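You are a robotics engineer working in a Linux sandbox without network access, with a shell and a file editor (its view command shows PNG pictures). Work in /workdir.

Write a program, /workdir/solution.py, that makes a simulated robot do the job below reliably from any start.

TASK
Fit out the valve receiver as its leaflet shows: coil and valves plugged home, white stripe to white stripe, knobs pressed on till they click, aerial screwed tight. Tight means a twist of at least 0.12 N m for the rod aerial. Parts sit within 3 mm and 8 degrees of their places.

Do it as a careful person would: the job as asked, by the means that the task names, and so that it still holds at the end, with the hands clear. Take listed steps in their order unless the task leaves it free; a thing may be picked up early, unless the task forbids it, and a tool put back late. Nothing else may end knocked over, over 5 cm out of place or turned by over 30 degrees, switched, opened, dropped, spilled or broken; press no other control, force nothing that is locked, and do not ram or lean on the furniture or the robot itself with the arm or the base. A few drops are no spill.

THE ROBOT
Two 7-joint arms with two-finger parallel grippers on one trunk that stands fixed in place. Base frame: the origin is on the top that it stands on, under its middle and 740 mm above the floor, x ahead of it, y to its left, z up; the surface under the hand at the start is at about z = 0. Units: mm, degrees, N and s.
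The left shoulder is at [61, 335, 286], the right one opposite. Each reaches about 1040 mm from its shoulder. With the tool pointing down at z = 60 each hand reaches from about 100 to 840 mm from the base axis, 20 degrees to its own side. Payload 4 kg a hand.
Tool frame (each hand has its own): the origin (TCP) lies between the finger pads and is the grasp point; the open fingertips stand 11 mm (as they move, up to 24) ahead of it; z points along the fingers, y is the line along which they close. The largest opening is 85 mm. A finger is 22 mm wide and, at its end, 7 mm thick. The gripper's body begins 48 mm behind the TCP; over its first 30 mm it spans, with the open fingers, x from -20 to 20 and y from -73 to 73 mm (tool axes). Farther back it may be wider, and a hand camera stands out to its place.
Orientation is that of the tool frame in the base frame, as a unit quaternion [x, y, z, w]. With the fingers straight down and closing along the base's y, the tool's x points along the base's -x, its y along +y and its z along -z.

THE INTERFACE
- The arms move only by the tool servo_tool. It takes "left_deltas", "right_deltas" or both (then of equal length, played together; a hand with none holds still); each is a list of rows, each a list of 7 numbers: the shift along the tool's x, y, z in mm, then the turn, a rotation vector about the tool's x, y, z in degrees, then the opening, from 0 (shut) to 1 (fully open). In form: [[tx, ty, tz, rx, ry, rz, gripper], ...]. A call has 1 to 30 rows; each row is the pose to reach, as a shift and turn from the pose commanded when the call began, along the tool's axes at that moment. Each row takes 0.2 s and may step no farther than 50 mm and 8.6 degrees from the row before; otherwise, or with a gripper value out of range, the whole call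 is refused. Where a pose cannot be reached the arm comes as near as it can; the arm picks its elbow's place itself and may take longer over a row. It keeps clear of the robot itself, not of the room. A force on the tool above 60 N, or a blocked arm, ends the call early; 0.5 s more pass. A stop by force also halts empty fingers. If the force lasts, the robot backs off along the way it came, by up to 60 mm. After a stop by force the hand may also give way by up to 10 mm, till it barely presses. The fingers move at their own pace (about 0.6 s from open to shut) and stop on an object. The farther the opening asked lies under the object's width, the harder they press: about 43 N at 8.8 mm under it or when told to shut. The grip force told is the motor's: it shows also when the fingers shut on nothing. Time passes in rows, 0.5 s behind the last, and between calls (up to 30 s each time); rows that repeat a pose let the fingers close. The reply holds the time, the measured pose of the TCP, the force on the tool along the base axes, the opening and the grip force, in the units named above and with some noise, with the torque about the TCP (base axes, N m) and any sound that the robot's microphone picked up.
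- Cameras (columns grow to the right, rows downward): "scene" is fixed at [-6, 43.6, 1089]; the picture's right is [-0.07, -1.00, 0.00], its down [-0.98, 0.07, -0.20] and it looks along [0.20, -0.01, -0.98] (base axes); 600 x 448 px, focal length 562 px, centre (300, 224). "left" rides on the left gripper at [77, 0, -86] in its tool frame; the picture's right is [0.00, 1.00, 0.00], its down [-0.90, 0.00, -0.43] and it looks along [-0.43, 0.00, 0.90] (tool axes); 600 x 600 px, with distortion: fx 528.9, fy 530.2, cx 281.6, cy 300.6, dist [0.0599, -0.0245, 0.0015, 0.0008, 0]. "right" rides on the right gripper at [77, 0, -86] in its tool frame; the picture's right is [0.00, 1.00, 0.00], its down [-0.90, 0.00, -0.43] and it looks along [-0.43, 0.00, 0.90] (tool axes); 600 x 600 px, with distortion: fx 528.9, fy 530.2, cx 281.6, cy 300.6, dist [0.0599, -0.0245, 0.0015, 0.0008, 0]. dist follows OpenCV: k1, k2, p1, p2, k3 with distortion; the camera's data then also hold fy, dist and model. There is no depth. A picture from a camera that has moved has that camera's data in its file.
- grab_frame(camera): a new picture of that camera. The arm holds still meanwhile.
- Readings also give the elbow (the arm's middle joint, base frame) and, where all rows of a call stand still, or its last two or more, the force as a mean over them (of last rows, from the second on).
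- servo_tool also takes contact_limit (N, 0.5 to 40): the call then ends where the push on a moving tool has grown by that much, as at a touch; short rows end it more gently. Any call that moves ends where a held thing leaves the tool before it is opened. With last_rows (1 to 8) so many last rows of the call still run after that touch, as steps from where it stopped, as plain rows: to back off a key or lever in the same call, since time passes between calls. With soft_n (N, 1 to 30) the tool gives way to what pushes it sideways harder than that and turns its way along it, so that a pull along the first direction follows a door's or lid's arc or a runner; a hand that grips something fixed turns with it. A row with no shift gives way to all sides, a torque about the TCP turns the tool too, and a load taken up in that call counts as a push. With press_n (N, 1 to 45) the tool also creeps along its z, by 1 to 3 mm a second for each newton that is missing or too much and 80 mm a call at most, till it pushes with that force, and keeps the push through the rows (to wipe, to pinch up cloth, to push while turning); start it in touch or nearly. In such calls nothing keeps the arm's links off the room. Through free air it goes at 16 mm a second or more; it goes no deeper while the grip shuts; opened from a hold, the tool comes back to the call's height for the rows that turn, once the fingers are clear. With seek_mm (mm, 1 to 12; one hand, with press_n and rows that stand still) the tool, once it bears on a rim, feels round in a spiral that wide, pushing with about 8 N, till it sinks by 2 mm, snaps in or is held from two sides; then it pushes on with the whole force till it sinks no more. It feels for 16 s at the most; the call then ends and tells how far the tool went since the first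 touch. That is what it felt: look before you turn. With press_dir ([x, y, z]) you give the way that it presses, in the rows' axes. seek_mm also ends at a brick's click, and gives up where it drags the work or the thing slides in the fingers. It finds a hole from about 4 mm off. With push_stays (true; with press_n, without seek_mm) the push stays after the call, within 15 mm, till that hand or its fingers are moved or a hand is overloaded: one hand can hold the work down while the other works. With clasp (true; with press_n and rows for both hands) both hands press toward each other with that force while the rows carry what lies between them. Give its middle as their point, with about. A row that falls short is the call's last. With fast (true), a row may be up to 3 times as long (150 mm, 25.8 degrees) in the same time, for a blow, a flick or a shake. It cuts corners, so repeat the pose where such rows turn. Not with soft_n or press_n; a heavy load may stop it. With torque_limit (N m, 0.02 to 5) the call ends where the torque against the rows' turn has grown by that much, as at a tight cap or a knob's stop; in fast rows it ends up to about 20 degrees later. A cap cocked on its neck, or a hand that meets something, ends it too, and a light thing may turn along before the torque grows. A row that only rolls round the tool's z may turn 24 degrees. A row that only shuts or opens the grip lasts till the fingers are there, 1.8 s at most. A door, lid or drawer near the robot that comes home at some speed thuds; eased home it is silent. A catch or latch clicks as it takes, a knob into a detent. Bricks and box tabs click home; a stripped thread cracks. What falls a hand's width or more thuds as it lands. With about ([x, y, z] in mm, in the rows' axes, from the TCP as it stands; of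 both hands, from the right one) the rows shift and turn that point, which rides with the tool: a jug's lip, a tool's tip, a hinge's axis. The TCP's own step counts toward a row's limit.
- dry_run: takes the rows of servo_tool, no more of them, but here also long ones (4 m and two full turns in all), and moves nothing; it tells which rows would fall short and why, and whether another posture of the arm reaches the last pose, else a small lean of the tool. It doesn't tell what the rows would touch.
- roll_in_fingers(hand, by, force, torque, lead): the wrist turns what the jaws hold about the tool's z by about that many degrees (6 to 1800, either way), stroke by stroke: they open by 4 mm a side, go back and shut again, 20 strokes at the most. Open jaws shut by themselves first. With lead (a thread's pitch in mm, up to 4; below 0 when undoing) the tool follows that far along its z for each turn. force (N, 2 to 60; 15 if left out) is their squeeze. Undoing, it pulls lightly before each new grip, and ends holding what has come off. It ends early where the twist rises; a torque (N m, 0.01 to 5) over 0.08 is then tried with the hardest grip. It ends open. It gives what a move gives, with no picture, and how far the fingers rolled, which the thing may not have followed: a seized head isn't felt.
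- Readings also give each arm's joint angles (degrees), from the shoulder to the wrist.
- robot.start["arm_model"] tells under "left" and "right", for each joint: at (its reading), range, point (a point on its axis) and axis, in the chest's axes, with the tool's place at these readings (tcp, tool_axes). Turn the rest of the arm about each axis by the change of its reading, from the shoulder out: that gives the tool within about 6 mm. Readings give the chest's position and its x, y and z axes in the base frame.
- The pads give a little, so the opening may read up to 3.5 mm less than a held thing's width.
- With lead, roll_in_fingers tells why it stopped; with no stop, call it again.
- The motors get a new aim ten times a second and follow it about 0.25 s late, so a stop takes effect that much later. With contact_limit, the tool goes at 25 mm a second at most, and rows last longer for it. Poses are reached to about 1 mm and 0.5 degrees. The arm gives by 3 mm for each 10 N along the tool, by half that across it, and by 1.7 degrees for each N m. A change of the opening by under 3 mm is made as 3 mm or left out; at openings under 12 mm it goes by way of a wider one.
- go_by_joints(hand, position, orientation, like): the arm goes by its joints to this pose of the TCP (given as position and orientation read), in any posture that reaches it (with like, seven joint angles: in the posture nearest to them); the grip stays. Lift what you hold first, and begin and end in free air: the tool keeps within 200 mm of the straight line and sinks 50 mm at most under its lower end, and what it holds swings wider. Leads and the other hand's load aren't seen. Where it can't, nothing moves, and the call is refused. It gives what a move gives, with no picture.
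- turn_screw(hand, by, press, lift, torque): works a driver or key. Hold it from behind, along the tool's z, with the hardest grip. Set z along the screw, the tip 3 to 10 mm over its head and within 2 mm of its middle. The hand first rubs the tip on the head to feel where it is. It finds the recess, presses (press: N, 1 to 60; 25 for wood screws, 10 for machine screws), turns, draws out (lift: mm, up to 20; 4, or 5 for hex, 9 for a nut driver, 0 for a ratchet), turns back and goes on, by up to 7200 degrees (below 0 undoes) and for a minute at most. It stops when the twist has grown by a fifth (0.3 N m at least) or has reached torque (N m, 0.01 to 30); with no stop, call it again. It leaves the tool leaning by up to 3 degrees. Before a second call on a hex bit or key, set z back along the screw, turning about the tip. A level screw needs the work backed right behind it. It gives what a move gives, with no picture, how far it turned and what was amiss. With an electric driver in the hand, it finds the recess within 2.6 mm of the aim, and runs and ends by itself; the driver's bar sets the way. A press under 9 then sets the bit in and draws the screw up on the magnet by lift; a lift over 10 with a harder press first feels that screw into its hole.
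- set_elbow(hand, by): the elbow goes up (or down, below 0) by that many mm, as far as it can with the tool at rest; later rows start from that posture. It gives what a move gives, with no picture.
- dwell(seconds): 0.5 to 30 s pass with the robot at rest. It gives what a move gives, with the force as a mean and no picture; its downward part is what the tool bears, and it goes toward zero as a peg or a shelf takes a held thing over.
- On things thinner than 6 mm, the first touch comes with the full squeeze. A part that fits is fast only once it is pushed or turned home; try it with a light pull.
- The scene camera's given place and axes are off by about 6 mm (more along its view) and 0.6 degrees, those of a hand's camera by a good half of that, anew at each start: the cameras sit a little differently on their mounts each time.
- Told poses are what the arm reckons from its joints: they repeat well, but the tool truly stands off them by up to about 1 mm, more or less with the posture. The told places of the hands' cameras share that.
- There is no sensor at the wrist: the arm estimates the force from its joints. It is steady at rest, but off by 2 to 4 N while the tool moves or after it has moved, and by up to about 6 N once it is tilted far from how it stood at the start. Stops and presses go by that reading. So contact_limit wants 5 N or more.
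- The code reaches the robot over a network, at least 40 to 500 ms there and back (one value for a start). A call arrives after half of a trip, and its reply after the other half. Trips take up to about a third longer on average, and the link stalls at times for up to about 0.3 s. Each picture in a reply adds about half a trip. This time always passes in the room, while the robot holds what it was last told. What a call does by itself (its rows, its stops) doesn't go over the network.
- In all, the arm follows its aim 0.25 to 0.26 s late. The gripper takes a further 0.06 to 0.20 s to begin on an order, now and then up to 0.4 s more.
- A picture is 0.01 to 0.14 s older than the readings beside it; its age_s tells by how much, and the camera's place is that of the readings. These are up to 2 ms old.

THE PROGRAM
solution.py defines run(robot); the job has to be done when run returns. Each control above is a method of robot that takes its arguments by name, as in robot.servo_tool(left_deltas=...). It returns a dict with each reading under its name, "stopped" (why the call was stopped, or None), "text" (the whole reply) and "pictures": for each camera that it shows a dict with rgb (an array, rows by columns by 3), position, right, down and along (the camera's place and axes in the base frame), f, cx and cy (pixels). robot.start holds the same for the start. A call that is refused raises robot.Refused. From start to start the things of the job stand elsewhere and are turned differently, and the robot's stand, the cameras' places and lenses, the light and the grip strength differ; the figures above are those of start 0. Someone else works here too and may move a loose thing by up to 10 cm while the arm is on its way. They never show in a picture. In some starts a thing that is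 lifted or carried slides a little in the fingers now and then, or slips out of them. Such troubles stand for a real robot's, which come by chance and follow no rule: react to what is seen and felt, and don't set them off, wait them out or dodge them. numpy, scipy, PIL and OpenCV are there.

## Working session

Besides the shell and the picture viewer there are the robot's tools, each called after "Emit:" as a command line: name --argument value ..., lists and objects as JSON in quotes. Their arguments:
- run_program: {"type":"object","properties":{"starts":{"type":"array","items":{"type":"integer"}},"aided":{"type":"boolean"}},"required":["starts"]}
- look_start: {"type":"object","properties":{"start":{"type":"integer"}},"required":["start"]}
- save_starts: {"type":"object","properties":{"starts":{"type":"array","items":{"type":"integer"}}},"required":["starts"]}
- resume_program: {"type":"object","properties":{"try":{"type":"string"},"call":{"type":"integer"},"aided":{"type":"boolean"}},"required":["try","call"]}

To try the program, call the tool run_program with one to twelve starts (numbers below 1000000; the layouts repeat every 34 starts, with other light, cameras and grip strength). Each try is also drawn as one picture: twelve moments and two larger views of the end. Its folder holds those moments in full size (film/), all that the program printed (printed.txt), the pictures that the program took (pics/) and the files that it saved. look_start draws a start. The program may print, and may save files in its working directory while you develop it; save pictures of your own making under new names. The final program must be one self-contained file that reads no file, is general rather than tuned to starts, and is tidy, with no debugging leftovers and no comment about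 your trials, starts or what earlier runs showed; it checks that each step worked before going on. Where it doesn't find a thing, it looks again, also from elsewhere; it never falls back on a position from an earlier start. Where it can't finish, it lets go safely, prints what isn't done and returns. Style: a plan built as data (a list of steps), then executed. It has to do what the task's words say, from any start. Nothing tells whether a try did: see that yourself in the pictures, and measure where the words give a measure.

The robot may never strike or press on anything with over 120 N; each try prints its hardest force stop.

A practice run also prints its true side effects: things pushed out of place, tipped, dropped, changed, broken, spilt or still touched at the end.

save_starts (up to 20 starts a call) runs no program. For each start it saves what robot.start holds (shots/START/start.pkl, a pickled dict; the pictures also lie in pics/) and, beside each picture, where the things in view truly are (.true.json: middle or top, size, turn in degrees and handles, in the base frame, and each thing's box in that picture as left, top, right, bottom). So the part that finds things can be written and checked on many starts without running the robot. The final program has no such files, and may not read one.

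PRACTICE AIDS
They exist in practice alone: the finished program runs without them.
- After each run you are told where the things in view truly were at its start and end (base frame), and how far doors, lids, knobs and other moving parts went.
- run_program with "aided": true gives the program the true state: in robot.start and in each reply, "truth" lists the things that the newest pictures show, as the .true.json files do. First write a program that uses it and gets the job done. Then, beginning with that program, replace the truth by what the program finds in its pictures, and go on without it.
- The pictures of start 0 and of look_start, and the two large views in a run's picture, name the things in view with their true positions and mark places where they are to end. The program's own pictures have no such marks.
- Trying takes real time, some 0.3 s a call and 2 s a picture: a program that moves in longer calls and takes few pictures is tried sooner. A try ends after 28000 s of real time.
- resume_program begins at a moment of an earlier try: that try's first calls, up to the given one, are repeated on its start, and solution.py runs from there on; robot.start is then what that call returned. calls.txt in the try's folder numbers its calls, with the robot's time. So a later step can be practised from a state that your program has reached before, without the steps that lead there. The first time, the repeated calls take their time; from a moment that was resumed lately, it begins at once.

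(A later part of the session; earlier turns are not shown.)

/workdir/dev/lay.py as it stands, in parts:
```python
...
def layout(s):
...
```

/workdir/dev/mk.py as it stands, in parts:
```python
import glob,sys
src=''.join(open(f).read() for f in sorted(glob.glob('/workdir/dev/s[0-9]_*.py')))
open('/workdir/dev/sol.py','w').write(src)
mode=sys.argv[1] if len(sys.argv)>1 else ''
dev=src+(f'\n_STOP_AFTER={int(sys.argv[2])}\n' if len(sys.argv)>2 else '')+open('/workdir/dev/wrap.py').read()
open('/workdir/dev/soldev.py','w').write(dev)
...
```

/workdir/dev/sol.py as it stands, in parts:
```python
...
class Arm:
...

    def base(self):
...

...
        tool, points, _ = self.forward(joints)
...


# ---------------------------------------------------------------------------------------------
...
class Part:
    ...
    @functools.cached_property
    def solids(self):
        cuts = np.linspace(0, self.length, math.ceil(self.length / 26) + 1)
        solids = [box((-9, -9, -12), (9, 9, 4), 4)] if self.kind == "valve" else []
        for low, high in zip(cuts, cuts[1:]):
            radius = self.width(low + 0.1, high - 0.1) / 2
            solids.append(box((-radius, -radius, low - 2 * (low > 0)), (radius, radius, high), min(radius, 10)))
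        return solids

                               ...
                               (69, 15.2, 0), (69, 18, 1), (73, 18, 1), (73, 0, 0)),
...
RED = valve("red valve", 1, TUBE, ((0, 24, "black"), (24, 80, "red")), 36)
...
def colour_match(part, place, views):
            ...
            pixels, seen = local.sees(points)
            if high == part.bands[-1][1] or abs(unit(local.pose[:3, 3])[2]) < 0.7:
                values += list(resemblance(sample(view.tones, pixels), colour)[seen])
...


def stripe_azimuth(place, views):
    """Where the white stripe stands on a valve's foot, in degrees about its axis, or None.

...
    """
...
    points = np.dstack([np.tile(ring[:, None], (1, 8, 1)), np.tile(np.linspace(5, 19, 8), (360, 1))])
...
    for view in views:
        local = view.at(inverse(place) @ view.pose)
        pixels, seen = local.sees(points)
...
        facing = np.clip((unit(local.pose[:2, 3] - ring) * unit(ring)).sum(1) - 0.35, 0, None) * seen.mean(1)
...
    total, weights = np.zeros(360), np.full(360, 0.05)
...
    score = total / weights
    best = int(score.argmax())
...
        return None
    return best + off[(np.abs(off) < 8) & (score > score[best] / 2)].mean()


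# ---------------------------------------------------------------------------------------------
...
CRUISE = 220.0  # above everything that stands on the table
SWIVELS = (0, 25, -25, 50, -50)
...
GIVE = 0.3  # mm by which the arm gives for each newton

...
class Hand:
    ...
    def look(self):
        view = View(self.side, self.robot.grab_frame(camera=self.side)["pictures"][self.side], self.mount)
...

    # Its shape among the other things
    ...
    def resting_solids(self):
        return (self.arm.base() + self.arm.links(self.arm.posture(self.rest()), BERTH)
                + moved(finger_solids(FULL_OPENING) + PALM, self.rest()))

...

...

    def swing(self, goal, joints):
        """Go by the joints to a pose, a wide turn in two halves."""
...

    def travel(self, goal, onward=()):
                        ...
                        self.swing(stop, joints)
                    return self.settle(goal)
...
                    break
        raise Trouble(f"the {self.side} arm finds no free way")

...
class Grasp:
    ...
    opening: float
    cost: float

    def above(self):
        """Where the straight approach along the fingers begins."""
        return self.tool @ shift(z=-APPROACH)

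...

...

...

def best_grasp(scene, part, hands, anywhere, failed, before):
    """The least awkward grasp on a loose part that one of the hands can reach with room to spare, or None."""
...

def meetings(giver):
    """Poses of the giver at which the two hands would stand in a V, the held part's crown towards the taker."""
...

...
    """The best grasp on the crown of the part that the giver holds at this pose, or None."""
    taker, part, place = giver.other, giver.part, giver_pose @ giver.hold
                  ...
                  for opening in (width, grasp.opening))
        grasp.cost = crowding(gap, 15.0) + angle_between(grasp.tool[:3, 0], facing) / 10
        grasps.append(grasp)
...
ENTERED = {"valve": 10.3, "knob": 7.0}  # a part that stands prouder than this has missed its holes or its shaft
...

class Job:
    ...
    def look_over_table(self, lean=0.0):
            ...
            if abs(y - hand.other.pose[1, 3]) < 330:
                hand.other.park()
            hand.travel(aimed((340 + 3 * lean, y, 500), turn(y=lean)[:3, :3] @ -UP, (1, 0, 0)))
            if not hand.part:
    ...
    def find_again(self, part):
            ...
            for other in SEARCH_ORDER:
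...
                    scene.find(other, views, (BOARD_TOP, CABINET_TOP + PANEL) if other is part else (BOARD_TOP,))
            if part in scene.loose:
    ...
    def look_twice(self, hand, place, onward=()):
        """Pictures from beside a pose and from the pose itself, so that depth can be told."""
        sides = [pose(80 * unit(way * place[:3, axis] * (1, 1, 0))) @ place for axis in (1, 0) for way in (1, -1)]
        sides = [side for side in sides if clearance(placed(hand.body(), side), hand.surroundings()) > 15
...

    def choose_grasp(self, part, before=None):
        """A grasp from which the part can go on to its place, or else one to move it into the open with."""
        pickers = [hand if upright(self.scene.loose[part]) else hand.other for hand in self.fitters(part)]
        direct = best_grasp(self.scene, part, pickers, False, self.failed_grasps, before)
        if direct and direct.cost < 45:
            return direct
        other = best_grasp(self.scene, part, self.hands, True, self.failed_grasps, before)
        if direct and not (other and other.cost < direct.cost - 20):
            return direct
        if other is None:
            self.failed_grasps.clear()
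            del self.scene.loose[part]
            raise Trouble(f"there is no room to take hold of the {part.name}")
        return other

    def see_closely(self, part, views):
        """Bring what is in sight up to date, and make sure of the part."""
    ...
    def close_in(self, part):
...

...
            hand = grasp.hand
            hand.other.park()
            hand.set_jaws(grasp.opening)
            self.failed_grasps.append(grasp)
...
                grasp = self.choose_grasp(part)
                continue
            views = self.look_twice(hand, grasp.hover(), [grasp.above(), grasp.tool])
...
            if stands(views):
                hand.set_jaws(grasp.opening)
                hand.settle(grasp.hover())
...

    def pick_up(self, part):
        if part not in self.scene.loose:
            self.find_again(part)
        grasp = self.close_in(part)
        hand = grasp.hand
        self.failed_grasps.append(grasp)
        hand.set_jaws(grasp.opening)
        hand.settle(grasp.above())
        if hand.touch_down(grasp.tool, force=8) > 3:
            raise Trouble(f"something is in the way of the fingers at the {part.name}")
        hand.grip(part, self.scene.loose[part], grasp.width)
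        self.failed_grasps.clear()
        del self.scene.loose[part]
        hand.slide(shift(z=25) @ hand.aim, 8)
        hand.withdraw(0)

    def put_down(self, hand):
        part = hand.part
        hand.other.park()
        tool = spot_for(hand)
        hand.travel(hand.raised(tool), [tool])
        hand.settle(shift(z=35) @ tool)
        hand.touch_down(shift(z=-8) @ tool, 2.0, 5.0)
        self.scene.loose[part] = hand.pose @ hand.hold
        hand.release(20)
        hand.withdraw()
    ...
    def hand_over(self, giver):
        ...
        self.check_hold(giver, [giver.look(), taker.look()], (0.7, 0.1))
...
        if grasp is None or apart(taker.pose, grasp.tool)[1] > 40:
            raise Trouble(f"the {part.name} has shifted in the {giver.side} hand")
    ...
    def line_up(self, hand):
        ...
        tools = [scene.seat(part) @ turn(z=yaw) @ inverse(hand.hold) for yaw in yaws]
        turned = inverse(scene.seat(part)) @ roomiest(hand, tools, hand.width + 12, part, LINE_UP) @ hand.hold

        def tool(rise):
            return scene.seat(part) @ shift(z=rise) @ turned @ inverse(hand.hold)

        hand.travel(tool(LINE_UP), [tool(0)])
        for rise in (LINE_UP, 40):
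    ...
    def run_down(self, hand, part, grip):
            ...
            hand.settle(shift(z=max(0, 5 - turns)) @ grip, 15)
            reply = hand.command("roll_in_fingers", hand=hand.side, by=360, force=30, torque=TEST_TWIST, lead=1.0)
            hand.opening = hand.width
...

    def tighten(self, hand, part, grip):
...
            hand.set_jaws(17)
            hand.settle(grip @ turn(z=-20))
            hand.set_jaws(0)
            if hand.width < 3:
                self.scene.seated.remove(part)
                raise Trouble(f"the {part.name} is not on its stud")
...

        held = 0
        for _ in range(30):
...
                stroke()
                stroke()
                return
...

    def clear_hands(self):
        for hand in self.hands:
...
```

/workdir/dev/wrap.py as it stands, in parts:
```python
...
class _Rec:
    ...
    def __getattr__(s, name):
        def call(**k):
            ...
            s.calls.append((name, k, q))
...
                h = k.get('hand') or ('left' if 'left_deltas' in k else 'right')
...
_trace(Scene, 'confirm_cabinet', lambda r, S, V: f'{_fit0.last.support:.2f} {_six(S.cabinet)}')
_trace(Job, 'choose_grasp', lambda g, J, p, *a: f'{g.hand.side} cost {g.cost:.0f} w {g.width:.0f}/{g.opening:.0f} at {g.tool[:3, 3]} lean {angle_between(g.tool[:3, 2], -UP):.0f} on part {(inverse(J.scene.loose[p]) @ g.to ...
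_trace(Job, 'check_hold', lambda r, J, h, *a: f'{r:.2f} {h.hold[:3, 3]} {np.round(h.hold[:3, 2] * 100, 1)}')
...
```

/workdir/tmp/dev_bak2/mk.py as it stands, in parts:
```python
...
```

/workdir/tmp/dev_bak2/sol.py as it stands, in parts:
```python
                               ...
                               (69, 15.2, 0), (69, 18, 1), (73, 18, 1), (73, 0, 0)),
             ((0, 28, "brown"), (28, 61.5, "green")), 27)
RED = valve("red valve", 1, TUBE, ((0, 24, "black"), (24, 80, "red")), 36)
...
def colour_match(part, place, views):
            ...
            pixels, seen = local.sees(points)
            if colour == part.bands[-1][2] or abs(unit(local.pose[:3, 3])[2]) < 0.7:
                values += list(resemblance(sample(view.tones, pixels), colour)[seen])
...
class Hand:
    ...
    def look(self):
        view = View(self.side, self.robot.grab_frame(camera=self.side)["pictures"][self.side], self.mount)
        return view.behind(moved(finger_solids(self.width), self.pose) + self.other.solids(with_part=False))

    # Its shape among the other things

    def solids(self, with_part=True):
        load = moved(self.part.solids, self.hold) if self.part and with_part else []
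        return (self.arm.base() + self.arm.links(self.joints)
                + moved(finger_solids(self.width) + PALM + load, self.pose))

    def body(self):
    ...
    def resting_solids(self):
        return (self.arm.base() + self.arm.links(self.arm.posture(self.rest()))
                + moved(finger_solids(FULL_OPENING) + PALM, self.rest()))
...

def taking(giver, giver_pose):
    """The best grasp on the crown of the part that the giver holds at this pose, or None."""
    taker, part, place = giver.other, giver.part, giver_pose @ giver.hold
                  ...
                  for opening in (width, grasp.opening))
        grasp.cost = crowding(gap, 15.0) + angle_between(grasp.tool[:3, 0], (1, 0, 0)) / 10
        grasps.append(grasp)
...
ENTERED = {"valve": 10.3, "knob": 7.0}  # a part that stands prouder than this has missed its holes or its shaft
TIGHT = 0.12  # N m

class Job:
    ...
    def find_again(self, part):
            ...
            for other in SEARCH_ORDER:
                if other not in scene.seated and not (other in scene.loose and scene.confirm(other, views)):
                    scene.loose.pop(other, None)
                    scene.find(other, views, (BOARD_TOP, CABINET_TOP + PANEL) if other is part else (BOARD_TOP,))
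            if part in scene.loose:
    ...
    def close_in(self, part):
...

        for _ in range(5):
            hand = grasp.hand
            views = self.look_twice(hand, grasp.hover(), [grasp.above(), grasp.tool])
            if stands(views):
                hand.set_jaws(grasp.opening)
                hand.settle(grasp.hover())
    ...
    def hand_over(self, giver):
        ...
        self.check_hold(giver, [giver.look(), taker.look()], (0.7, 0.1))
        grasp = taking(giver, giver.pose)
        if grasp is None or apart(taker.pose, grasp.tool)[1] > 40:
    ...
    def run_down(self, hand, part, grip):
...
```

```bash
cd /workdir && rm -rf tmp/dev_bak2 && cp -r dev tmp/dev_bak2 && cat > tmp/ed.py <<'E'
import glob
def sub(old, new, count=1):
    hits = [f for f in sorted(glob.glob('/workdir/dev/s[0-9]_*.py')) + ['/workdir/dev/wrap.py'] if old in open(f).read()]
    assert len(hits) == 1, (hits, old[:80])
    s = open(hits[0]).read(); assert s.count(old) == count, (s.count(old), old[:80])
    open(hits[0], 'w').write(s.replace(old, new))
def func(name, new, indent='    '):
    """replace a whole def"""
    import re
    pat = re.compile(rf'^{indent}def {name}\(.*?(?=^\n*{indent}(?:def |@|# )|^\n*[^\s]|\Z)', re.S | re.M)
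    hits = [f for f in sorted(glob.glob('/workdir/dev/s[0-9]_*.py')) if pat.search(open(f).read())]
    assert len(hits) == 1, (hits, name)
    s = open(hits[0]).read(); assert len(pat.findall(s)) == 1, name
    m = pat.search(s); open(hits[0], 'w').write(s[:m.start()] + (new.strip('\n') + '\n' if new else '') + s[m.end():])
E
cat > tmp/e1.py <<'E'
from ed import *
func('base', '''
    def base(self):
        """The column and the shoulder, with the berth that the robot's own guard gives them."""
        return [rod(self.shoulder * (1, 1, 0), self.shoulder, 60), rod(self.shoulder - UP, self.shoulder + UP, 72)]
''')
func('links', '''
    def links(self, joints, berth=0.0):
        tool, points, _ = self.forward(joints)
        return [rod(self.shoulder, points[3], 50 + berth), rod(points[3], points[5], 46 + berth),
                rod(points[5], apply(tool, (0, 0, -150)), 40 + berth)]
''')
sub('''    def solids(self, with_part=True):
        load = moved(self.part.solids, self.hold) if self.part and with_part else []
        return (self.arm.base() + self.arm.links(self.joints)
                + moved(finger_solids(self.width) + PALM + load, self.pose))
''', '''    def solids(self):
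        """What the other hand has to keep clear of."""
        load = moved(self.part.solids, self.hold) if self.part else []
        return (self.arm.base() + self.arm.links(self.joints, BERTH)
                + moved(finger_solids(self.width) + PALM + load, self.pose))
''')
sub('''        return view.behind(moved(finger_solids(self.width), self.pose) + self.other.solids(with_part=False))
''', '''        other = self.other
        return view.behind(moved(finger_solids(self.width), self.pose) + other.arm.links(other.joints)
                           + moved(finger_solids(other.width) + PALM, other.pose))
''')
sub('''self.arm.links(self.arm.posture(self.rest()))''', '''self.arm.links(self.arm.posture(self.rest()), BERTH)''')
sub('''GIVE = 0.3 ''', '''BERTH = 20.0  # what the robot's own guard keeps between the arms
GIVE = 0.3 ''')
sub('''    def swing(self, goal, joints):''', '''    def guard_allows(self, goal):
        """Ask the robot whether some posture of the arm reaches the pose."""
        way = inverse(self.aim) @ goal
        row = [*map(float, np.r_[way[:3, 3], rotation_vector(way)]), self.opening / FULL_OPENING]
        return "no clear posture" not in self.robot.dry_run(**{f"{self.side}_deltas": [row]})["text"]

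    def swing(self, goal, joints):''')
sub('''                    return self.settle(goal)
        raise''', '''                    return self.settle(goal)
                if not self.guard_allows(goal):
                    break
        raise''')
# grasp choice is checked with the robot
sub('''        for _ in range(5):
            hand = grasp.hand
            views = self.look_twice(hand, grasp.hover(), [grasp.above(), grasp.tool])
            if stands(views):
''', '''        for _ in range(12):
            hand = grasp.hand
            hand.other.park()
            hand.set_jaws(grasp.opening)
            self.failed_grasps.append(grasp)
            if not all(hand.guard_allows(goal) for goal in (grasp.hover(), grasp.above(), grasp.tool)):
                grasp = self.choose_grasp(part)
                continue
            views = self.look_twice(hand, grasp.hover(), [grasp.above(), grasp.tool])
            self.failed_grasps.pop()
            if stands(views):
''')
sub('''        hand.other.park()
        sides = [''', '''        sides = [''')
func('stripe_azimuth', '''
def stripe_azimuth(place, views):
    """Where the white stripe stands on a valve's foot, in degrees about its axis, or None.

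    The views show the valve spun about its axis, so gloss and shade are what they have in common.
    """
    ring, steps = circle(0, 0, 14.9, 360), np.arange(360)
    points = np.dstack([np.tile(ring[:, None], (1, 8, 1)), np.tile(np.linspace(5, 19, 8), (360, 1))])
    lights, sights = [], []
    for view in views:
        local = view.at(inverse(place) @ view.pose)
        pixels, seen = local.sees(points)
        towards = round(math.degrees(math.atan2(local.pose[1, 3], local.pose[0, 3])))
        facing = np.clip((unit(local.pose[:2, 3] - ring) * unit(ring)).sum(1) - 0.35, 0, None) * seen.mean(1)
        lights.append(np.roll(np.log(np.median(sample(view.rgb, pixels).min(2), 1) + 15), -towards))
        sights.append((towards, facing))
    total, weights = np.zeros(360), np.full(360, 0.05)
    for light, (towards, facing) in zip(lights - np.median(lights, 0), sights):
        on, beside = ([light[(steps - towards + way * off) % 360] for way in (-1, 1)] for off in (4, 12))
        total, weights = total + facing * (np.min(on, 0) - np.max(beside, 0)), weights + facing
    score = total / weights
    best = int(score.argmax())
    off = wrap(steps - best)
    if score[best] < max(0.15, 1.5 * score[np.abs(off) > 20].max()):
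        return None
    return best + off[(np.abs(off) < 8) & (score > score[best] / 2)].mean()
''', '')
sub('''((0, 28, "brown"), (28, 61.5, "green")), 27)''', '''((0, 28, "brown"), (28, 61.5, "green"), (61.5, 73, "brown")), 27)''')
sub('''            if colour == part.bands[-1][2] or abs''', '''            if high == part.bands[-1][1] or abs''')
sub('''def taking(giver, giver_pose):
    """The best grasp on the crown of the part that the giver holds at this pose, or None."""''',
'''def taking(giver, giver_pose, facing=(1, 0, 0)):
    """The best grasp on the crown of the part that the giver holds at this pose, or None."""''')
sub('''angle_between(grasp.tool[:3, 0], (1, 0, 0)) / 10''', '''angle_between(grasp.tool[:3, 0], facing) / 10''')
sub('''        grasp = taking(giver, giver.pose)
''', '''        grasp = taking(giver, giver.pose, taker.pose[:3, 0])
''')
func('tighten', '''
    def tighten(self, hand, part, grip):
        """Turn the aerial on with the full grip till it keeps holding against the twist, then till the fingers slip."""
        def stroke(**options):
            hand.set_jaws(17)
            hand.settle(grip @ turn(z=-20))
            hand.set_jaws(0)
            if hand.width < 3:
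                self.scene.seated.remove(part)
                raise Trouble(f"the {part.name} is not on its stud")
            return hand.slide(grip @ turn(z=20), **options)

        held = 0
        for _ in range(30):
            held = held + 1 if stroke(torque_limit=TEST_TWIST) else 0
            if held == 3:
                stroke()
                stroke()
                return
        raise Trouble(f"the {part.name} does not hold against {TEST_TWIST} N m")
''')
sub('TIGHT = 0.12  # N m', 'TEST_TWIST = 0.15  # N m, a quarter more than counts as tight')
sub('force=30, torque=0.17, lead=1.0)', 'force=30, torque=TEST_TWIST, lead=1.0)')
sub('''                if other not in scene.seated and not (other in scene.loose and scene.confirm(other, views)):
                    scene.loose.pop(other, None)
                    scene.find''', '''                if other in scene.loose and max(scene.in_sight(other, view) for view in views) > 0.6:
                    if not scene.confirm(other, views):
                        del scene.loose[other]
                if other not in scene.seated and other not in scene.loose:
                    scene.find''')
sub('''            if name != 'grab_frame':''', '''            if name == 'dry_run': log(f'#{len(s.calls)} dry', r['text'][-90:])
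            elif name != 'grab_frame':''')
E
cd tmp && python e1.py && cd .. && python dev/mk.py dev && cat > tmp/t24.py <<'E'
import sys; sys.path.insert(0,'dev')
from rp import *
import sol
for d in sys.argv[1:]:
    m=module(d+'/solution.py'); R=Replay(d); f0=m._sa0; res=[]
    def f(p,v):
        a=f0(p,v); res.append((a,sol.stripe_azimuth(p,v))); return a
    m._sa0=f; m._bi=types.SimpleNamespace(print=lambda *a:None)
    if 'start2' in d: R.upto=70
    if 'start3' in d: R.upto=75
    try: m.run(R,save=False)
    except End: pass
    print(d,res)
E
nproc; for s in 2 3 4 5; do python tmp/t24.py runs/019_start$s & done; wait
```

```text
2
runs/019_start2 [(None, np.float64(40.5)), (None, np.float64(40.5)), (None, np.float64(39.5))]
runs/019_start3 [(np.float64(77.0), np.float64(76.5))]
runs/019_start5 [(np.float64(72.0), np.float64(72.0)), (np.float64(112.5), np.float64(111.0)), (np.float64(83.5), np.float64(84.0)), (np.float64(82.5), np.float64(82.5)), (np.float64(82.5), np.float64(82.5))]
runs/019_start4 [(np.float64(52.5), np.float64(53.0)), (np.float64(72.5), np.float64(72.5)), (np.float64(82.5), np.float64(82.0)), (np.float64(82.0), np.float64(82.5)), (np.float64(81.5), np.float64(82.5))]
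```

```bash
cd /workdir && cat tmp/t8.py; cat tmp/t10.py; cat dev/lay.py
```

```text
import sys; sys.path.insert(0,'dev')
from tv import *
import sol
cal=pickle.load(open('tmp/cal16b.pkl','rb'))
KEY=dict(zip(PARTS,'coil red gold silver clear cream orange aerial'.split()))
def centre(part,T): return apply(T,(0,0,(part.length-12*(part.kind=='valve'))/2))
yaw=lambda T:math.degrees(math.atan2(T[1,0],T[0,0]))
POS={}
for s in range(12):
    B,C,M=cal[s]; d=layout(s); S=Scene()
    V=[load(f) for f in sorted(glob.glob(f'/workdir/runs/016_start{s}/snap*sur.pkl'))]; V=[v.at(v.pose@M[v.camera]) for v in V]
    t0=time.time(); S.find_board(V); S.find_cabinet(V)
    o=f'{s:2d} {(S.leaflet[:2,3]-d["leaf"]["centre"][:2]).round()} {yaw(S.leaflet)-90-d["leaf"]["yaw"]:.0f} b{(S.board[:2,3]-d["board"]["centre"][:2]).round()} c{apart(S.cabinet,C)[0]:.0f}'
    for part in (RED,ORANGE_KNOB,COIL,AERIAL,GOLD,CREAM_KNOB,SILVER,CLEAR):
        if S.find(part,V):
            e=np.linalg.norm(centre(part,S.loose[part])-d[KEY[part]]['centre'])
            o+=f' {KEY[part][:3]} {judge(part,S.loose[part],S.clear_of_others(part,V))[0]:.2f} e{e:.0f}'+('!' if e>8 else ' ')
        else: o+=f' {KEY[part][:3]} -------'
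    print(o,round(time.time()-t0,1)); POS[s]=(S.board,S.leaflet,C,{p.name:T for p,T in S.loose.items()})
pickle.dump(POS,open('tmp/pos16.pkl','wb'))
import sys; sys.path.insert(0,'dev')
from tv import *
import sol
POS=pickle.load(open('tmp/pos16.pkl','rb'))
class R: pass
for s in range(12):
    r=R(); r.start=pickle.load(open(f'shots/{s}/start.pkl','rb')); J=Job(r); S=J.scene
    S.board,S.leaflet,S.cabinet,L=POS[s]; S.loose={p:L[p.name] for p in PARTS if p.name in L}
    o=f'{s}'; t0=time.time()
    for p in PARTS:
        if p not in S.loose: continue
        try:
            g=J.choose_grasp(p); G=inverse(S.loose[p])@g.tool
            o+=f' | {p.name[:3]} {g.hand.side[0]} c{g.cost:.0f} +{g.opening-g.width:.0f} l{angle_between(g.tool[:3,2],-UP):.0f} s{G[2,3]:.0f}'
        except Trouble as e: o+=f' | {p.name[:3]} NONE'
        del S.loose[p]; S.seated.append(p)
    print(o,round(time.time()-t0))
import json,glob,numpy as np,pickle
SHORT={'receiver cabinet':'cab','green coil':'coil','red valve':'red','gold valve':'gold','silver valve':'silver','clear valve':'clear','small cream knob':'cream','large orange knob':'orange','rod aerial':'aerial','valve receiver leaflet':'leaf','beige work board':'board'}
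def layout(s):
    d={}
    for f in glob.glob(f'/workdir/shots/{s}/pics/*.true.json'):
        for t in json.load(open(f))['things']: d[SHORT.get(t['name'],t['name'])]=t
    return d
if __name__=='__main__':
    for s in range(34):
        d=layout(s); o=f'{s:2d} '
        for k in ['cab','aerial','coil','red','gold','silver','clear','cream','orange']:
            t=d.get(k)
            if not t: o+=f'{k}:?  '; continue
            c=t['centre']; o+=f"{k[:3]}({c[0]:.0f},{c[1]:.0f}"+(f",{c[2]:.0f}|{t['yaw']:.0f},{t['tilt']}" if k not in('aerial','cream','orange') else '')+') '
        print(o)
```

```bash
cd /workdir && cat > tmp/t25.py <<'E'
import sys,time,pickle; sys.path.insert(0,'dev')
from lay import *
from sol import *
KEY=dict(zip(PARTS,'coil red gold silver clear cream orange aerial'.split()))
class R: pass
def make(s):
    d=layout(s); r=R(); r.start=pickle.load(open(f'shots/{s}/start.pkl','rb')); J=Job(r); S=J.scene
    S.board=shift(*d['board']['centre'][:2])@turn(z=d['board']['yaw']+90)
    S.leaflet=shift(*d['leaf']['centre'][:2])@turn(z=d['leaf']['yaw']+90)@shift(-97)
    S.cabinet=shift(*d['cab']['centre'][:2],d['cab']['centre'][2]+39)@turn(z=d['cab']['yaw'])
    for p in PARTS:
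        t=d.get(KEY[p])
        if not t: continue
        T=pose(t['centre']) if t['tilt']<30 else frame(t['centre'],heading(t['yaw']-90),UP)
        S.loose[p]=T@shift(z=-(p.length-12*(p.kind=='valve'))/2)
    for h in J.hands:
        h.joints=h.arm.posture(h.rest()); h.pose=h.aim=h.rest()
    return J
if __name__=='__main__':
  for s in map(int,sys.argv[1:]):
    J=make(s); S=J.scene; o=f'{s}'
    for p in PARTS:
        if p in S.loose:
            try:
                g=J.choose_grasp(p); G=inverse(S.loose[p])@g.tool
                h=g.hand if upright(S.loose[p]) else g.hand.other
                o+=f' | {p.name[:3]} {g.hand.side[0]}{g.cost:.0f}'+('' if h in J.fitters(p) and (upright(S.loose[p]) or G[2,3]<p.waist+12) else '*')
            except Trouble as e: o+=f' | {p.name[:3]} NONE'; h=J.fitters(p)[0]
        else: o+=f' | {p.name[:3]} ?'; h=J.fitters(p)[0]
        S.loose.pop(p,None); bad=0
        for az in range(0,360,30):
            G,w=crown_grip(p,az); tool=S.seat(p)@G
            try:
                roomiest(h,[tool],w+12,p,LINE_UP)
                if clearance(placed(hand_balls(round(w+12)),[shift(z=k)@tool for k in (0,40,100)]),MAST+h.arm.base()+h.other.arm.base()).min()<8: bad+=1
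            except Trouble: bad+=1
        if bad: o+=f' !{bad}'
        S.seated.append(p)
    print(o,flush=True)
E
(python tmp/t25.py $(seq 0 16) > tmp/o1.txt 2>&1 &  python tmp/t25.py $(seq 17 33) > tmp/o2.txt 2>&1; wait); cat tmp/o1.txt tmp/o2.txt; python tmp/t8.py | cut -c1-175
```

```text
0 | gre r13* | red l14 | gol r9 | sil l17 | cle l10 !1 | cre l11 | ora r10 | rod r11 !1
1 | gre r10 | red r10 | gol r10 | sil l11 | cle l15 | cre l11 | ora r10 | rod r11
2 | gre r16 | red l10 | gol r10 | sil l10 | cle l19 | cre l9 | ora r12 | rod r8
3 | gre r13 !1 | red r14 | gol r11 | sil l13 | cle l10 | cre l10 | ora r12 | rod r8
4 | gre r20 | red l20 | gol r17 | sil l12 | cle l9 | cre l10 | ora r10 | rod r11 !1
5 | gre r12 | red l15 | gol r23 | sil l12 | cle l9 | cre l13 | ora r9 | rod r11
6 | gre r12 | red l12* | gol r12 | sil l27 | cle l17 !1 | cre l11 | ora r9 | rod r8 !1
7 | gre r17 | red l20 | gol r12 | sil l11 | cle l14 | cre l12 | ora r10 | rod r8
8 | gre r15 | red l11 | gol r11 | sil r12 | cle l17 | cre l9 | ora r9 | rod r8
9 | gre r9 | red r10 | gol r9 | sil l11 | cle l10 | cre l10 | ora r10 | rod r8
10 | gre r24 | red l10 | gol r10 | sil l19 | cle l12 | cre l9 | ora r9 | rod r8
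11 | gre r18 | red r21 | gol r10 | sil l21 | cle l11 | cre l12 | ora r9 | rod r8
12 | gre r17 | red r12 | gol r12 | sil l9 | cle l12 | cre l13 | ora r9 | rod r11 !1
13 | gre r24 | red l19 | gol r24 | sil l17 | cle r26 | cre l13 | ora r16 | rod r11
14 | gre r11 | red l13 | gol r13 | sil l30 | cle l9 | cre l10 | ora r13 | rod r8 !1
15 | gre r10 | red r14 | gol r11 | sil l10 | cle l14 | cre l9 | ora r11 | rod r8
16 | gre r18 | red r18 | gol r12 | sil l11 | cle l11 | cre l10 | ora r11 | rod r8
17 | gre NONE | red l9 | gol l24 | sil l10 | cle l10 | cre l11 | ora r9 | rod r11
18 | gre r12 | red l11 | gol r10 | sil l10 | cle l12 | cre l9 | ora r10 | rod r8
19 | gre r16 | red l11 | gol r24 | sil l10 | cle r13 | cre l13 | ora r16 | rod r7
20 | gre r19 | red r9 | gol r12 | sil l10 | cle l9 | cre l10 | ora r10 | rod r11 !1
21 | gre r17 | red r9 | gol r12 | sil l11 | cle l19 | cre l11 | ora r10 | rod r15 !1
22 | gre r11 | red l12 | gol r26 | sil l11 | cle l10 | cre r15 | ora r16 | rod r11
23 | gre r16 | red l10 !1 | gol r10 | sil l16 | cle l11 | cre l11 !3 | ora r13 | rod r11
24 | gre r10 | red l12 | gol r12 | sil l12 | cle l10 | cre l12 | ora r11 | rod r8
25 | gre r19 | red l20 | gol r11 | sil l10 | cle l9 | cre l12 | ora r9 | rod r8
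26 | gre r12 | red l10 | gol r23 | sil l11 | cle r19 | cre l10 | ora r9 | rod r8
27 | gre r10 | red l12 | gol r26 | sil r23 | cle l12 | cre l9 | ora r9 | rod r11
28 | gre r18 | red r10 | gol r10 | sil l12 | cle l17 | cre l10 | ora r10 | rod r8
29 | gre r11 | red l10 | gol r10 | sil l11 | cle NONE | cre l10 | ora r11 | rod r8
30 | gre r9 | red NONE | gol r14 | sil l12 | cle l11 | cre l12 | ora r11 | rod r7
31 | gre r12 | red r13 | gol r10 | sil l12 | cle l14 | cre l10 | ora r9 | rod r11
32 | gre r12 | red r13 | gol r26 | sil l29 | cle l9 | cre l11 | ora r9 | rod r8
33 | gre r11 | red l14 | gol r11 | sil l14* | cle l11 | cre l9 | ora r11 | rod r7
 0 [-94.  -1.] -1 b[-1. -0.] c1 red 0.57 e6  ora 0.63 e1  coi 0.48 e1  aer 0.66 e1  gol 0.64 e1  cre 0.53 e2  sil 0.45 e1  cle 0.39 e2  13.2
 1 [-94.   1.] 0 b[0. 2.] c1 red 0.58 e1  ora 0.62 e0  coi 0.43 e1  aer 0.62 e1  gol 0.61 e0  cre 0.58 e1  sil 0.56 e10! cle 0.52 e2  12.5
 2 [-92.  -3.] 0 b[0. 1.] c1 red 0.42 e1  ora 0.46 e2  coi 0.38 e1  aer 0.54 e2  gol 0.45 e1  cre 0.47 e1  sil 0.36 e3  cle 0.43 e3  13.5
 3 [-93.  -1.] 0 b[-0.  2.] c1 red 0.52 e6  ora 0.40 e3  coi 0.35 e4  aer 0.55 e3  gol 0.55 e2  cre 0.52 e3  sil 0.34 e2  cle 0.43 e2  14.2
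 4 [-94.  -6.] 0 b[0. 1.] c1 red 0.59 e6  ora 0.62 e3  coi 0.45 e3  aer 0.57 e3  gol 0.34 e2  cre 0.53 e2  sil 0.43 e0  cle 0.39 e1  12.5
 5 [-93.   2.] 0 b[-0. -2.] c0 red 0.53 e1  ora 0.46 e1  coi 0.45 e1  aer 0.63 e2  gol 0.50 e1  cre 0.55 e1  sil 0.54 e1  cle 0.52 e1  15.2
 6 [-96.   2.] -1 b[-1.  1.] c1 red 0.35 e3  ora 0.54 e1  coi 0.46 e1  aer 0.59 e1  gol 0.58 e1  cre 0.52 e1  sil 0.41 e1  cle 0.35 e1  14.5
 7 [-95.  -1.] -1 b[-0.  0.] c1 red 0.58 e3  ora 0.65 e1  coi 0.44 e2  aer 0.62 e1  gol 0.63 e1  cre 0.61 e3  sil 0.52 e3  cle 0.40 e2  13.7
 8 [-95.   4.] -1 b[-0.  1.] c1 red 0.38 e1  ora 0.60 e1  coi 0.27 e1  aer 0.48 e1  gol 0.49 e1  cre 0.45 e1  sil 0.42 e1  cle 0.32 e3  13.4
 9 [-95.  -1.] -1 b[0. 1.] c1 red 0.50 e2  ora 0.55 e2  coi 0.43 e3  aer 0.61 e2  gol 0.54 e1  cre 0.52 e1  sil 0.41 e1  cle 0.30 e1  15.7
10 [-94.  -1.] 0 b[0. 1.] c0 red 0.61 e1  ora 0.62 e2  coi 0.40 e1  aer 0.51 e1  gol 0.62 e1  cre 0.48 e1  sil 0.43 e1  cle 0.45 e1  14.8
11 [-94.   1.] -1 b[-1.  1.] c1 red 0.59 e1  ora 0.59 e5  coi 0.48 e5  aer 0.54 e5  gol 0.52 e3  cre 0.62 e3  sil 0.43 e1  cle 0.43 e6  13.6
```

```bash
cd /workdir && python dev/lay.py | sed -n '18p;30p;31p' && ls shots/17/pics && python - <<'E'
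import cv2,json,glob,numpy as np
ims=[]
for s,name in ((17,'coil'),(29,'clear'),(30,'red')):
    best=None
    for f in glob.glob(f'/workdir/shots/{s}/pics/*.true.json'):
        for t in json.load(open(f))['things']:
            if name in t['name']:
                b=t.get('box') or [v for k,v in t.items() if 'box' in k][0]; a=(b[2]-b[0])*(b[3]-b[1])
                if best is None or a>best[0]: best=(a,f,b)
    _,f,b=best; im=cv2.imread(f.replace('.true.json','.png')); c=np.array([b[0]+b[2],b[1]+b[3]])/2; h=max(b[2]-b[0],b[3]-b[1])*1.5; k=450/2/h
    ims.append(cv2.warpAffine(im,np.array([[k,0,225-k*c[0]],[0,k,225-k*c[1]]]),(450,450),flags=cv2.INTER_CUBIC))
cv2.imwrite('/workdir/tmp/a.png',np.hstack(ims))
E
```

```text
17 cab(321,14,49|-90,0) aer(231,-231) coi(417,-124,25|-176,87) red(139,58,24|70,90) gol(440,26,24|15,90) sil(437,314,26|22,87) cle(390,403,25|47,76) cre(440,155) ora(322,-330) 
29 cab(415,-4,49|-95,0) aer(270,-249) coi(286,-389,24|-172,99) red(225,57,24|-138,90) gol(409,-344,24|14,90) sil(474,327,26|-128,87) cle(393,182,28|-96,85) cre(363,316) ora(476,-313) 
30 cab(317,-173,49|15,0) aer(271,-328) coi(299,-415,25|173,87) red(258,267,24|-18,90) gol(485,-375,24|116,90) sil(283,244,26|153,87) cle(423,252,28|137,85) cre(463,12) ora(419,-440) 
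000_left.json
000_left.png
000_left.true.json
000_right.json
000_right.png
000_right.true.json
000_scene.json
000_scene.png
000_scene.true.jsonTraceback (most recent call last):
  File "<stdin>", line 8, in <module>
IndexError: list index out of range
```

View /workdir/tmp/a.png

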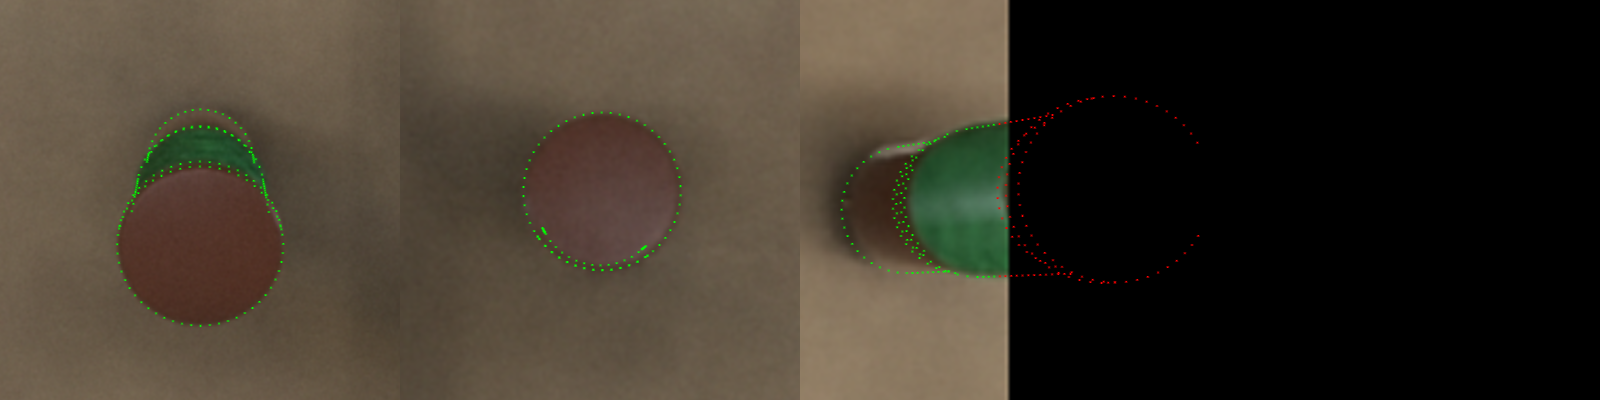

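```bash
cd /workdir && cat > tmp/t26.py <<'E'
import sys; sys.path.insert(0,'tmp')
from t25 import *
import sol
np.set_printoptions(suppress=True,precision=0,linewidth=200)
for s,p,side in ((0,CLEAR,'right'),(3,COIL,'left'),(6,CLEAR,'right'),(23,RED,'right'),(5,RED,'right'),(8,GOLD,'left')):
    J=make(s); S=J.scene; h=getattr(J,side); S.loose={}; S.seated=PARTS[:PARTS.index(p)]
    for sw in ((0,25,-25,50,-50),(0,25,-25,50,-50,75,-75,100,-100)):
        sol.SWIVELS=sw; bad=[]
        for az in range(0,360,3):
            G,w=crown_grip(p,az); tool=S.seat(p)@G
            if h.posture([shift(z=LINE_UP)@tool,tool],h.beyond_own_arm()) is None: bad.append(az)
            elif clearance(placed(hand_balls(round(w+12)),[shift(z=k)@tool for k in (0,40,100)]),MAST+h.arm.base()+h.other.arm.base()).min()<8: bad.append(-az)
        print(s,p.name,S.seat(p)[:3,3],bad)
print(h.arm.limits)
E
python tmp/t26.py; python - <<'E'
import cv2,json,glob,numpy as np
ims=[]
for s,P in ((17,(417,-124,25)),(29,(393,182,28)),(30,(270,255,24))):
    for cam in ('scene',):
        c=json.load(open(f'/workdir/shots/{s}/pics/000_{cam}.json')); d=np.array(P)-c['position']; z=d@c['along']
        u=np.array([d@c['right'],d@c['down']])/z*c['f']+(c['cx'],c['cy']); k=4
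        ims.append(cv2.warpAffine(cv2.imread(f'/workdir/shots/{s}/pics/000_{cam}.png'),np.array([[k,0,225-k*u[0]],[0,k,225-k*u[1]]]),(450,450),flags=cv2.INTER_CUBIC))
cv2.imwrite('/workdir/tmp/a.png',np.hstack(ims))
E
```

```text
0 clear valve [ 111. -127.   85.] [261, 264, 267, 270]
0 clear valve [ 111. -127.   85.] [261, 264, 267, 270]
3 green coil [138.  68.  85.] [267, 270, 273, 276]
3 green coil [138.  68.  85.] []
6 clear valve [ 322. -167.   88.] [120]
6 clear valve [ 322. -167.   88.] []
23 red valve [ 170. -110.   85.] [54, 57, 60, 63]
23 red valve [ 170. -110.   85.] [54, 57, 60, 63]
5 red valve [272.  -5.  88.] []
5 red valve [272.  -5.  88.] []
8 gold valve [313. -14.  85.] []
8 gold valve [313. -14.  85.] []
[[-175.  175.]
 [-126.  126.]
 [-175.  175.]
 [   2.  145.]
 [-175.  175.]
 [-117.  117.]
 [-175.  175.]]
```

View /workdir/tmp/a.png

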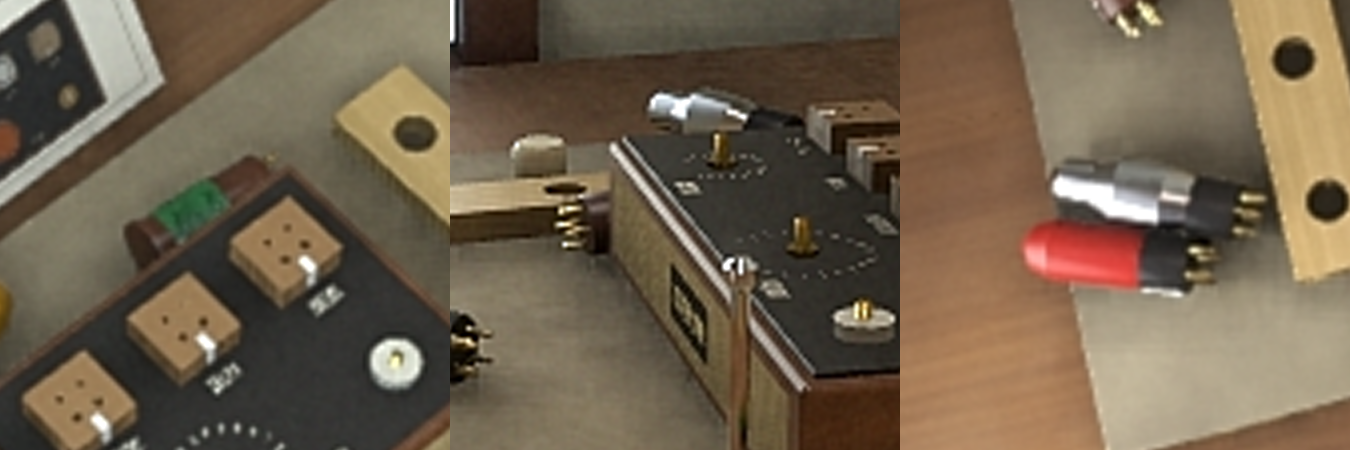

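```bash
cd /workdir && cat > tmp/e2.py <<'E'
from ed import *
sub('SWIVELS = (0, 25, -25, 50, -50)', 'SWIVELS = (0, 25, -25, 50, -50, 75, -75)')
sub('''    cost: float

    def above''', '''    cost: float
    shove: np.ndarray = None  # where set, the shut fingertips only roll the part aside by this move

    def above''')
s = open('/workdir/dev/s7_grasp.py').read()
a = s.index('def best_grasp'); b = s.index('def meetings')
s = s[:a] + '''def first_feasible(grasps, things, failed):
    """The least awkward of the grasps that has not failed yet and that its arm can make, or None."""
    best = None
    around = {hand: hand.scene.solids() + MAST + hand.other.resting_solids() for hand in {g.hand for g in grasps}}
    for grasp in sorted(grasps, key=lambda grasp: grasp.cost)[:600]:
        if best and grasp.cost > best.cost:
            break
        if any(other.hand is grasp.hand and max(apart(other.tool, grasp.tool)) < 13 for other in failed):
            continue
        grasp.cost += crowding(clearance(placed(hand_balls(round(grasp.opening)), grasp.way()), things, 10).min(), 8.0)
        if grasp.cost < (best.cost if best else np.inf) and grasp.hand.posture(
                [grasp.hover(), grasp.above(), grasp.tool], around[grasp.hand]) is not None:
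            best = grasp
    return best


def things_around(part, hand):
    return hand.scene.obstacles(part) + MAST + hand.arm.base() + hand.other.arm.base()


def best_grasp(part, place, hands, anywhere, failed, before):
    """The best grasp on a loose part that one of the hands can make with room to spare, or None."""
    floor, things = TABLE + moved(BOARD_SOLIDS[:1], hands[0].scene.board), things_around(part, hands[0])
    grips, grasps = list(grips_on(part, place, anywhere)), []
    for width in {grip[2] for grip in grips}:
        costs, tools, _ = map(np.array, zip(*(grip for grip in grips if grip[2] == width)))
        costs = costs + crowding(clearance(placed(hand_balls(round(width)), tools), floor, 4), 3.0)
        costs = costs + crowding(clearance(placed(balls(PALM), tools), moved(part.solids, place), 6), 5.0)
        tools, costs = tools[costs < np.inf], costs[costs < np.inf]
        for spare in (20, 13, 8) if len(tools) else ():
            body = placed(hand_balls(round(width + spare)), tools)
            totals = (costs + 60 / spare + crowding(clearance(body, things, 10), 8.0)
                      + crowding(clearance(body, floor, 4), 2.0))
            grasps += [Grasp(hand, tool, width, width + spare, total + detour(hand, tool, before))
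                       for hand in hands for tool, total, near in zip(tools, totals, hand.arm.reaches(tools))
                       if near and total < np.inf]
    return first_feasible(grasps, things, failed)


def best_shove(part, place, hands, failed, before):
    """The best way to roll a lying part that is hemmed in out into the open, or None."""
    things, place, grasps = things_around(part, hands[0]), frame(place[:3, 3], place[:3, 2], UP), []
    for way in (1, -1):
        aside = way * unit(place[:3, 1] * (1, 1, 0))
        room = clearance(placed(part.balls, pose(14 * aside) @ place), things, 16)
        for height, yaw, ahead in itertools.product(range(12, round(part.length) - 18, 8), range(0, 360, 90), (-3, 3)):
            top = apply(place, (part.width(height - 8, height + 8) / 2, 0, height))
            tool = frame(top + ahead * aside, -UP, aside) @ turn(z=yaw) @ shift(z=-fingertip(0))
            rolled = (7 if yaw % 180 else 11) - ahead
            gap = clearance(placed(hand_balls(0), [tool, pose(2 * rolled * aside) @ tool]), things, 10).min()
            cost = 30 - room - rolled + abs(height - part.middle) / 5 + crowding(gap, 5.0)
            grasps += [Grasp(hand, tool, 0, 0, cost + detour(hand, tool, before), 2 * rolled * aside)
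                       for hand in hands if cost < np.inf and hand.arm.reaches(tool)]
    return first_feasible(grasps, things, failed)


''' + s[b:]
open('/workdir/dev/s7_grasp.py', 'w').write(s)
func('choose_grasp', '''
    def choose_grasp(self, part, before=None):
        """A grasp from which the part can go on to its place, or else one to move it into the open with."""
        place, failed = self.scene.loose[part], self.failed_grasps
        pickers = [hand if upright(place) else hand.other for hand in self.fitters(part)]
        choices = [(best_grasp(part, place, pickers, False, failed, before), 0)]
        if choices[0][0] is None or choices[0][0].cost > 40:
            choices.append((best_grasp(part, place, self.hands, True, failed, before), 20))
            choices.append((None if upright(place) else best_shove(part, place, self.hands, failed, before), 30))
        choices = [(grasp.cost + bother, grasp) for grasp, bother in choices if grasp]
        if not choices:
            failed.clear()
            del self.scene.loose[part]
            raise Trouble(f"there is no room to take hold of the {part.name}")
        return min(choices, key=lambda choice: choice[0])[1]
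''')
func('pick_up', '''
    def pick_up(self, part):
        """Lift a loose part, or roll it aside where the fingers have no room yet."""
        scene = self.scene
        if part not in scene.loose:
            self.find_again(part)
        grasp = self.close_in(part)
        hand = grasp.hand
        self.failed_grasps.append(grasp)
        hand.set_jaws(grasp.opening)
        hand.settle(grasp.above())
        if grasp.shove is not None:
            hand.settle(shift(z=15) @ grasp.tool)
            hand.touch_down(shift(z=-5) @ grasp.tool, 1.5, 5.0)
            hand.slide(pose(grasp.shove) @ hand.aim, 2.0)
            scene.loose[part] = pose(grasp.shove / 2) @ scene.loose[part]
        elif hand.touch_down(grasp.tool, force=8) > 3:
            raise Trouble(f"something is in the way of the fingers at the {part.name}")
        else:
            hand.grip(part, scene.loose[part], grasp.width)
            del scene.loose[part]
        self.failed_grasps.clear()
        hand.slide(shift(z=25) @ hand.aim, 8)
        hand.withdraw(0)
''')
sub('''        turned = inverse(scene.seat(part)) @ roomiest(hand, tools, hand.width + 12, part, LINE_UP) @ hand.hold
''', '''        try:
            turned = inverse(scene.seat(part)) @ roomiest(hand, tools, hand.width + 12, part, LINE_UP) @ hand.hold
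        except Trouble:
            self.put_down(hand)
            raise
''')
sub('''cost {g.cost:.0f} w''', '''cost {g.cost:.0f} {"" if g.shove is None else g.shove} w''')
E
cd tmp && python e2.py && cd .. && python dev/mk.py dev && sed -i "s/heading(t\['yaw'\]-90)/heading(t['yaw']+float(__import__('os').environ.get('FLIP',-90)))/; s/{g.cost:.0f}'+/{g.cost:.0f}'+('' if g.shove is None else 'S')+/" tmp/t25.py && (python tmp/t25.py 17 29 30 0 6 33 & FLIP=90 python tmp/t25.py 17 29 30 13 27 32; wait); cat > tmp/t27.py <<'E'
import sys; sys.path.insert(0,'dev')
from tv import *
import sol
POS=pickle.load(open('tmp/pos16.pkl','rb')); cal=pickle.load(open('tmp/cal16b.pkl','rb'))
for s in range(12):
    B,C,M=cal[s]; V=[load(f) for f in sorted(glob.glob(f'/workdir/runs/016_start{s}/snap*sur.pkl'))]; V=[v.at(v.pose@M[v.camera]) for v in V]
    S=Scene(); S.board,S.leaflet,S.cabinet,L=POS[s]; T=L['green coil']; V=S.clear_of_others(COIL,V); o=f'{s} {fit(COIL,T,V,(1,1,1,1,1,0),blurs=(0.8,)).support:.2f}'
    for b in COIL.bands:
        low,high,_=b; pts=np.vstack([np.c_[circle(0,0,0.6*COIL.radius(z)),np.full(24,z)] for z in np.linspace(low+3,high-3,8)]); t=[]
        for v in V:
            px,ok=v.at(inverse(T)@v.pose).sees(pts); t+=list(sample(v.tones,px)[ok])
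        o+=f' | {np.mean(resemblance(np.array(t),b[2])):.2f} {np.round(np.median(t,0)*100).astype(int)}'
    print(o)
E
python tmp/t27.py
```

```text
17 | gre r10S* | red l9 | gol l17 | sil l18 | cle l10 | cre l11 | ora r9 | rod r11
17 | gre r15S* | red l9 | gol l24 | sil l10 | cle l10 | cre l11 | ora r9 | rod r11
29 | gre r11 | red l9 | gol r10 | sil l11 | cle l26S* | cre l10 | ora r11 | rod r8
29 | gre r11 | red l10 | gol r10 | sil l11 | cle l30S* | cre l10 | ora r11 | rod r8
30 | gre r9 | red r33S | gol r12 | sil l11 | cle l11 | cre l12 | ora r11 | rod r7
30 | gre r9 | red r25S* | gol r14 | sil l12 | cle l11 | cre l12 | ora r11 | rod r7
13 | gre r18 | red l12 | gol r25 | sil l16 | cle l10 | cre l13 | ora r16 | rod r11
0 | gre r13* | red l14 | gol r9 | sil l17 | cle l10 !1 | cre l11 | ora r10 | rod r11 !1
27 | gre r10 | red l10 | gol r11 | sil r13 | cle l11 | cre l9 | ora r9 | rod r11
6 | gre r12 | red l12* | gol r12 | sil l27 | cle l17 | cre l11 | ora r9 | rod r8 !1
32 | gre r11 | red r14 | gol r11 | sil l11 | cle l10 | cre l11 | ora r9 | rod r8
33 | gre r11 | red l14 | gol r11 | sil l14* | cle l11 | cre l9 | ora r11 | rod r7
0 0.64 | 0.53 [ 36  20 -37] | 0.85 [-66  47 -28] | 0.43 [ 30  24 -31]
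1 0.60 | 0.46 [ 34  19 -16] | 0.82 [-61  50 -28] | 0.37 [ 31  28 -27]
2 0.51 | 0.64 [ 41  20 -45] | 0.89 [-62  49 -48] | 0.34 [ 24  11 -34]
3 0.55 | 0.25 [39 29 -8] | 0.71 [-59  50  -5] | 0.38 [ 41  27 -25]
4 0.68 | 0.41 [ 44  31 -37] | 0.71 [-56  52 -28] | 0.28 [ 40  34 -39]
5 0.59 | 0.62 [ 40  26 -40] | 0.86 [-61  50 -38] | 0.35 [ 26  23 -28]
6 0.60 | 0.49 [ 44  29 -50] | 0.80 [-61  52 -46] | 0.56 [ 37  23 -49]
7 0.63 | 0.38 [ 29  13 -19] | 0.82 [-60  48 -37] | 0.36 [ 25  28 -36]
8 0.58 | 0.35 [ 47  28 -20] | 0.42 [-37  40  -1] | 0.07 [-34  39  -1]
9 0.60 | 0.40 [ 37  30 -30] | 0.66 [-67  45   0] | 0.49 [ 38  27 -26]
10 0.55 | 0.50 [ 36  24 -41] | 0.76 [-59  49 -37] | 0.35 [ 34  29 -36]
11 0.60 | 0.56 [ 37  24 -31] | 0.75 [-55  49 -38] | 0.59 [ 38  24 -53]
```

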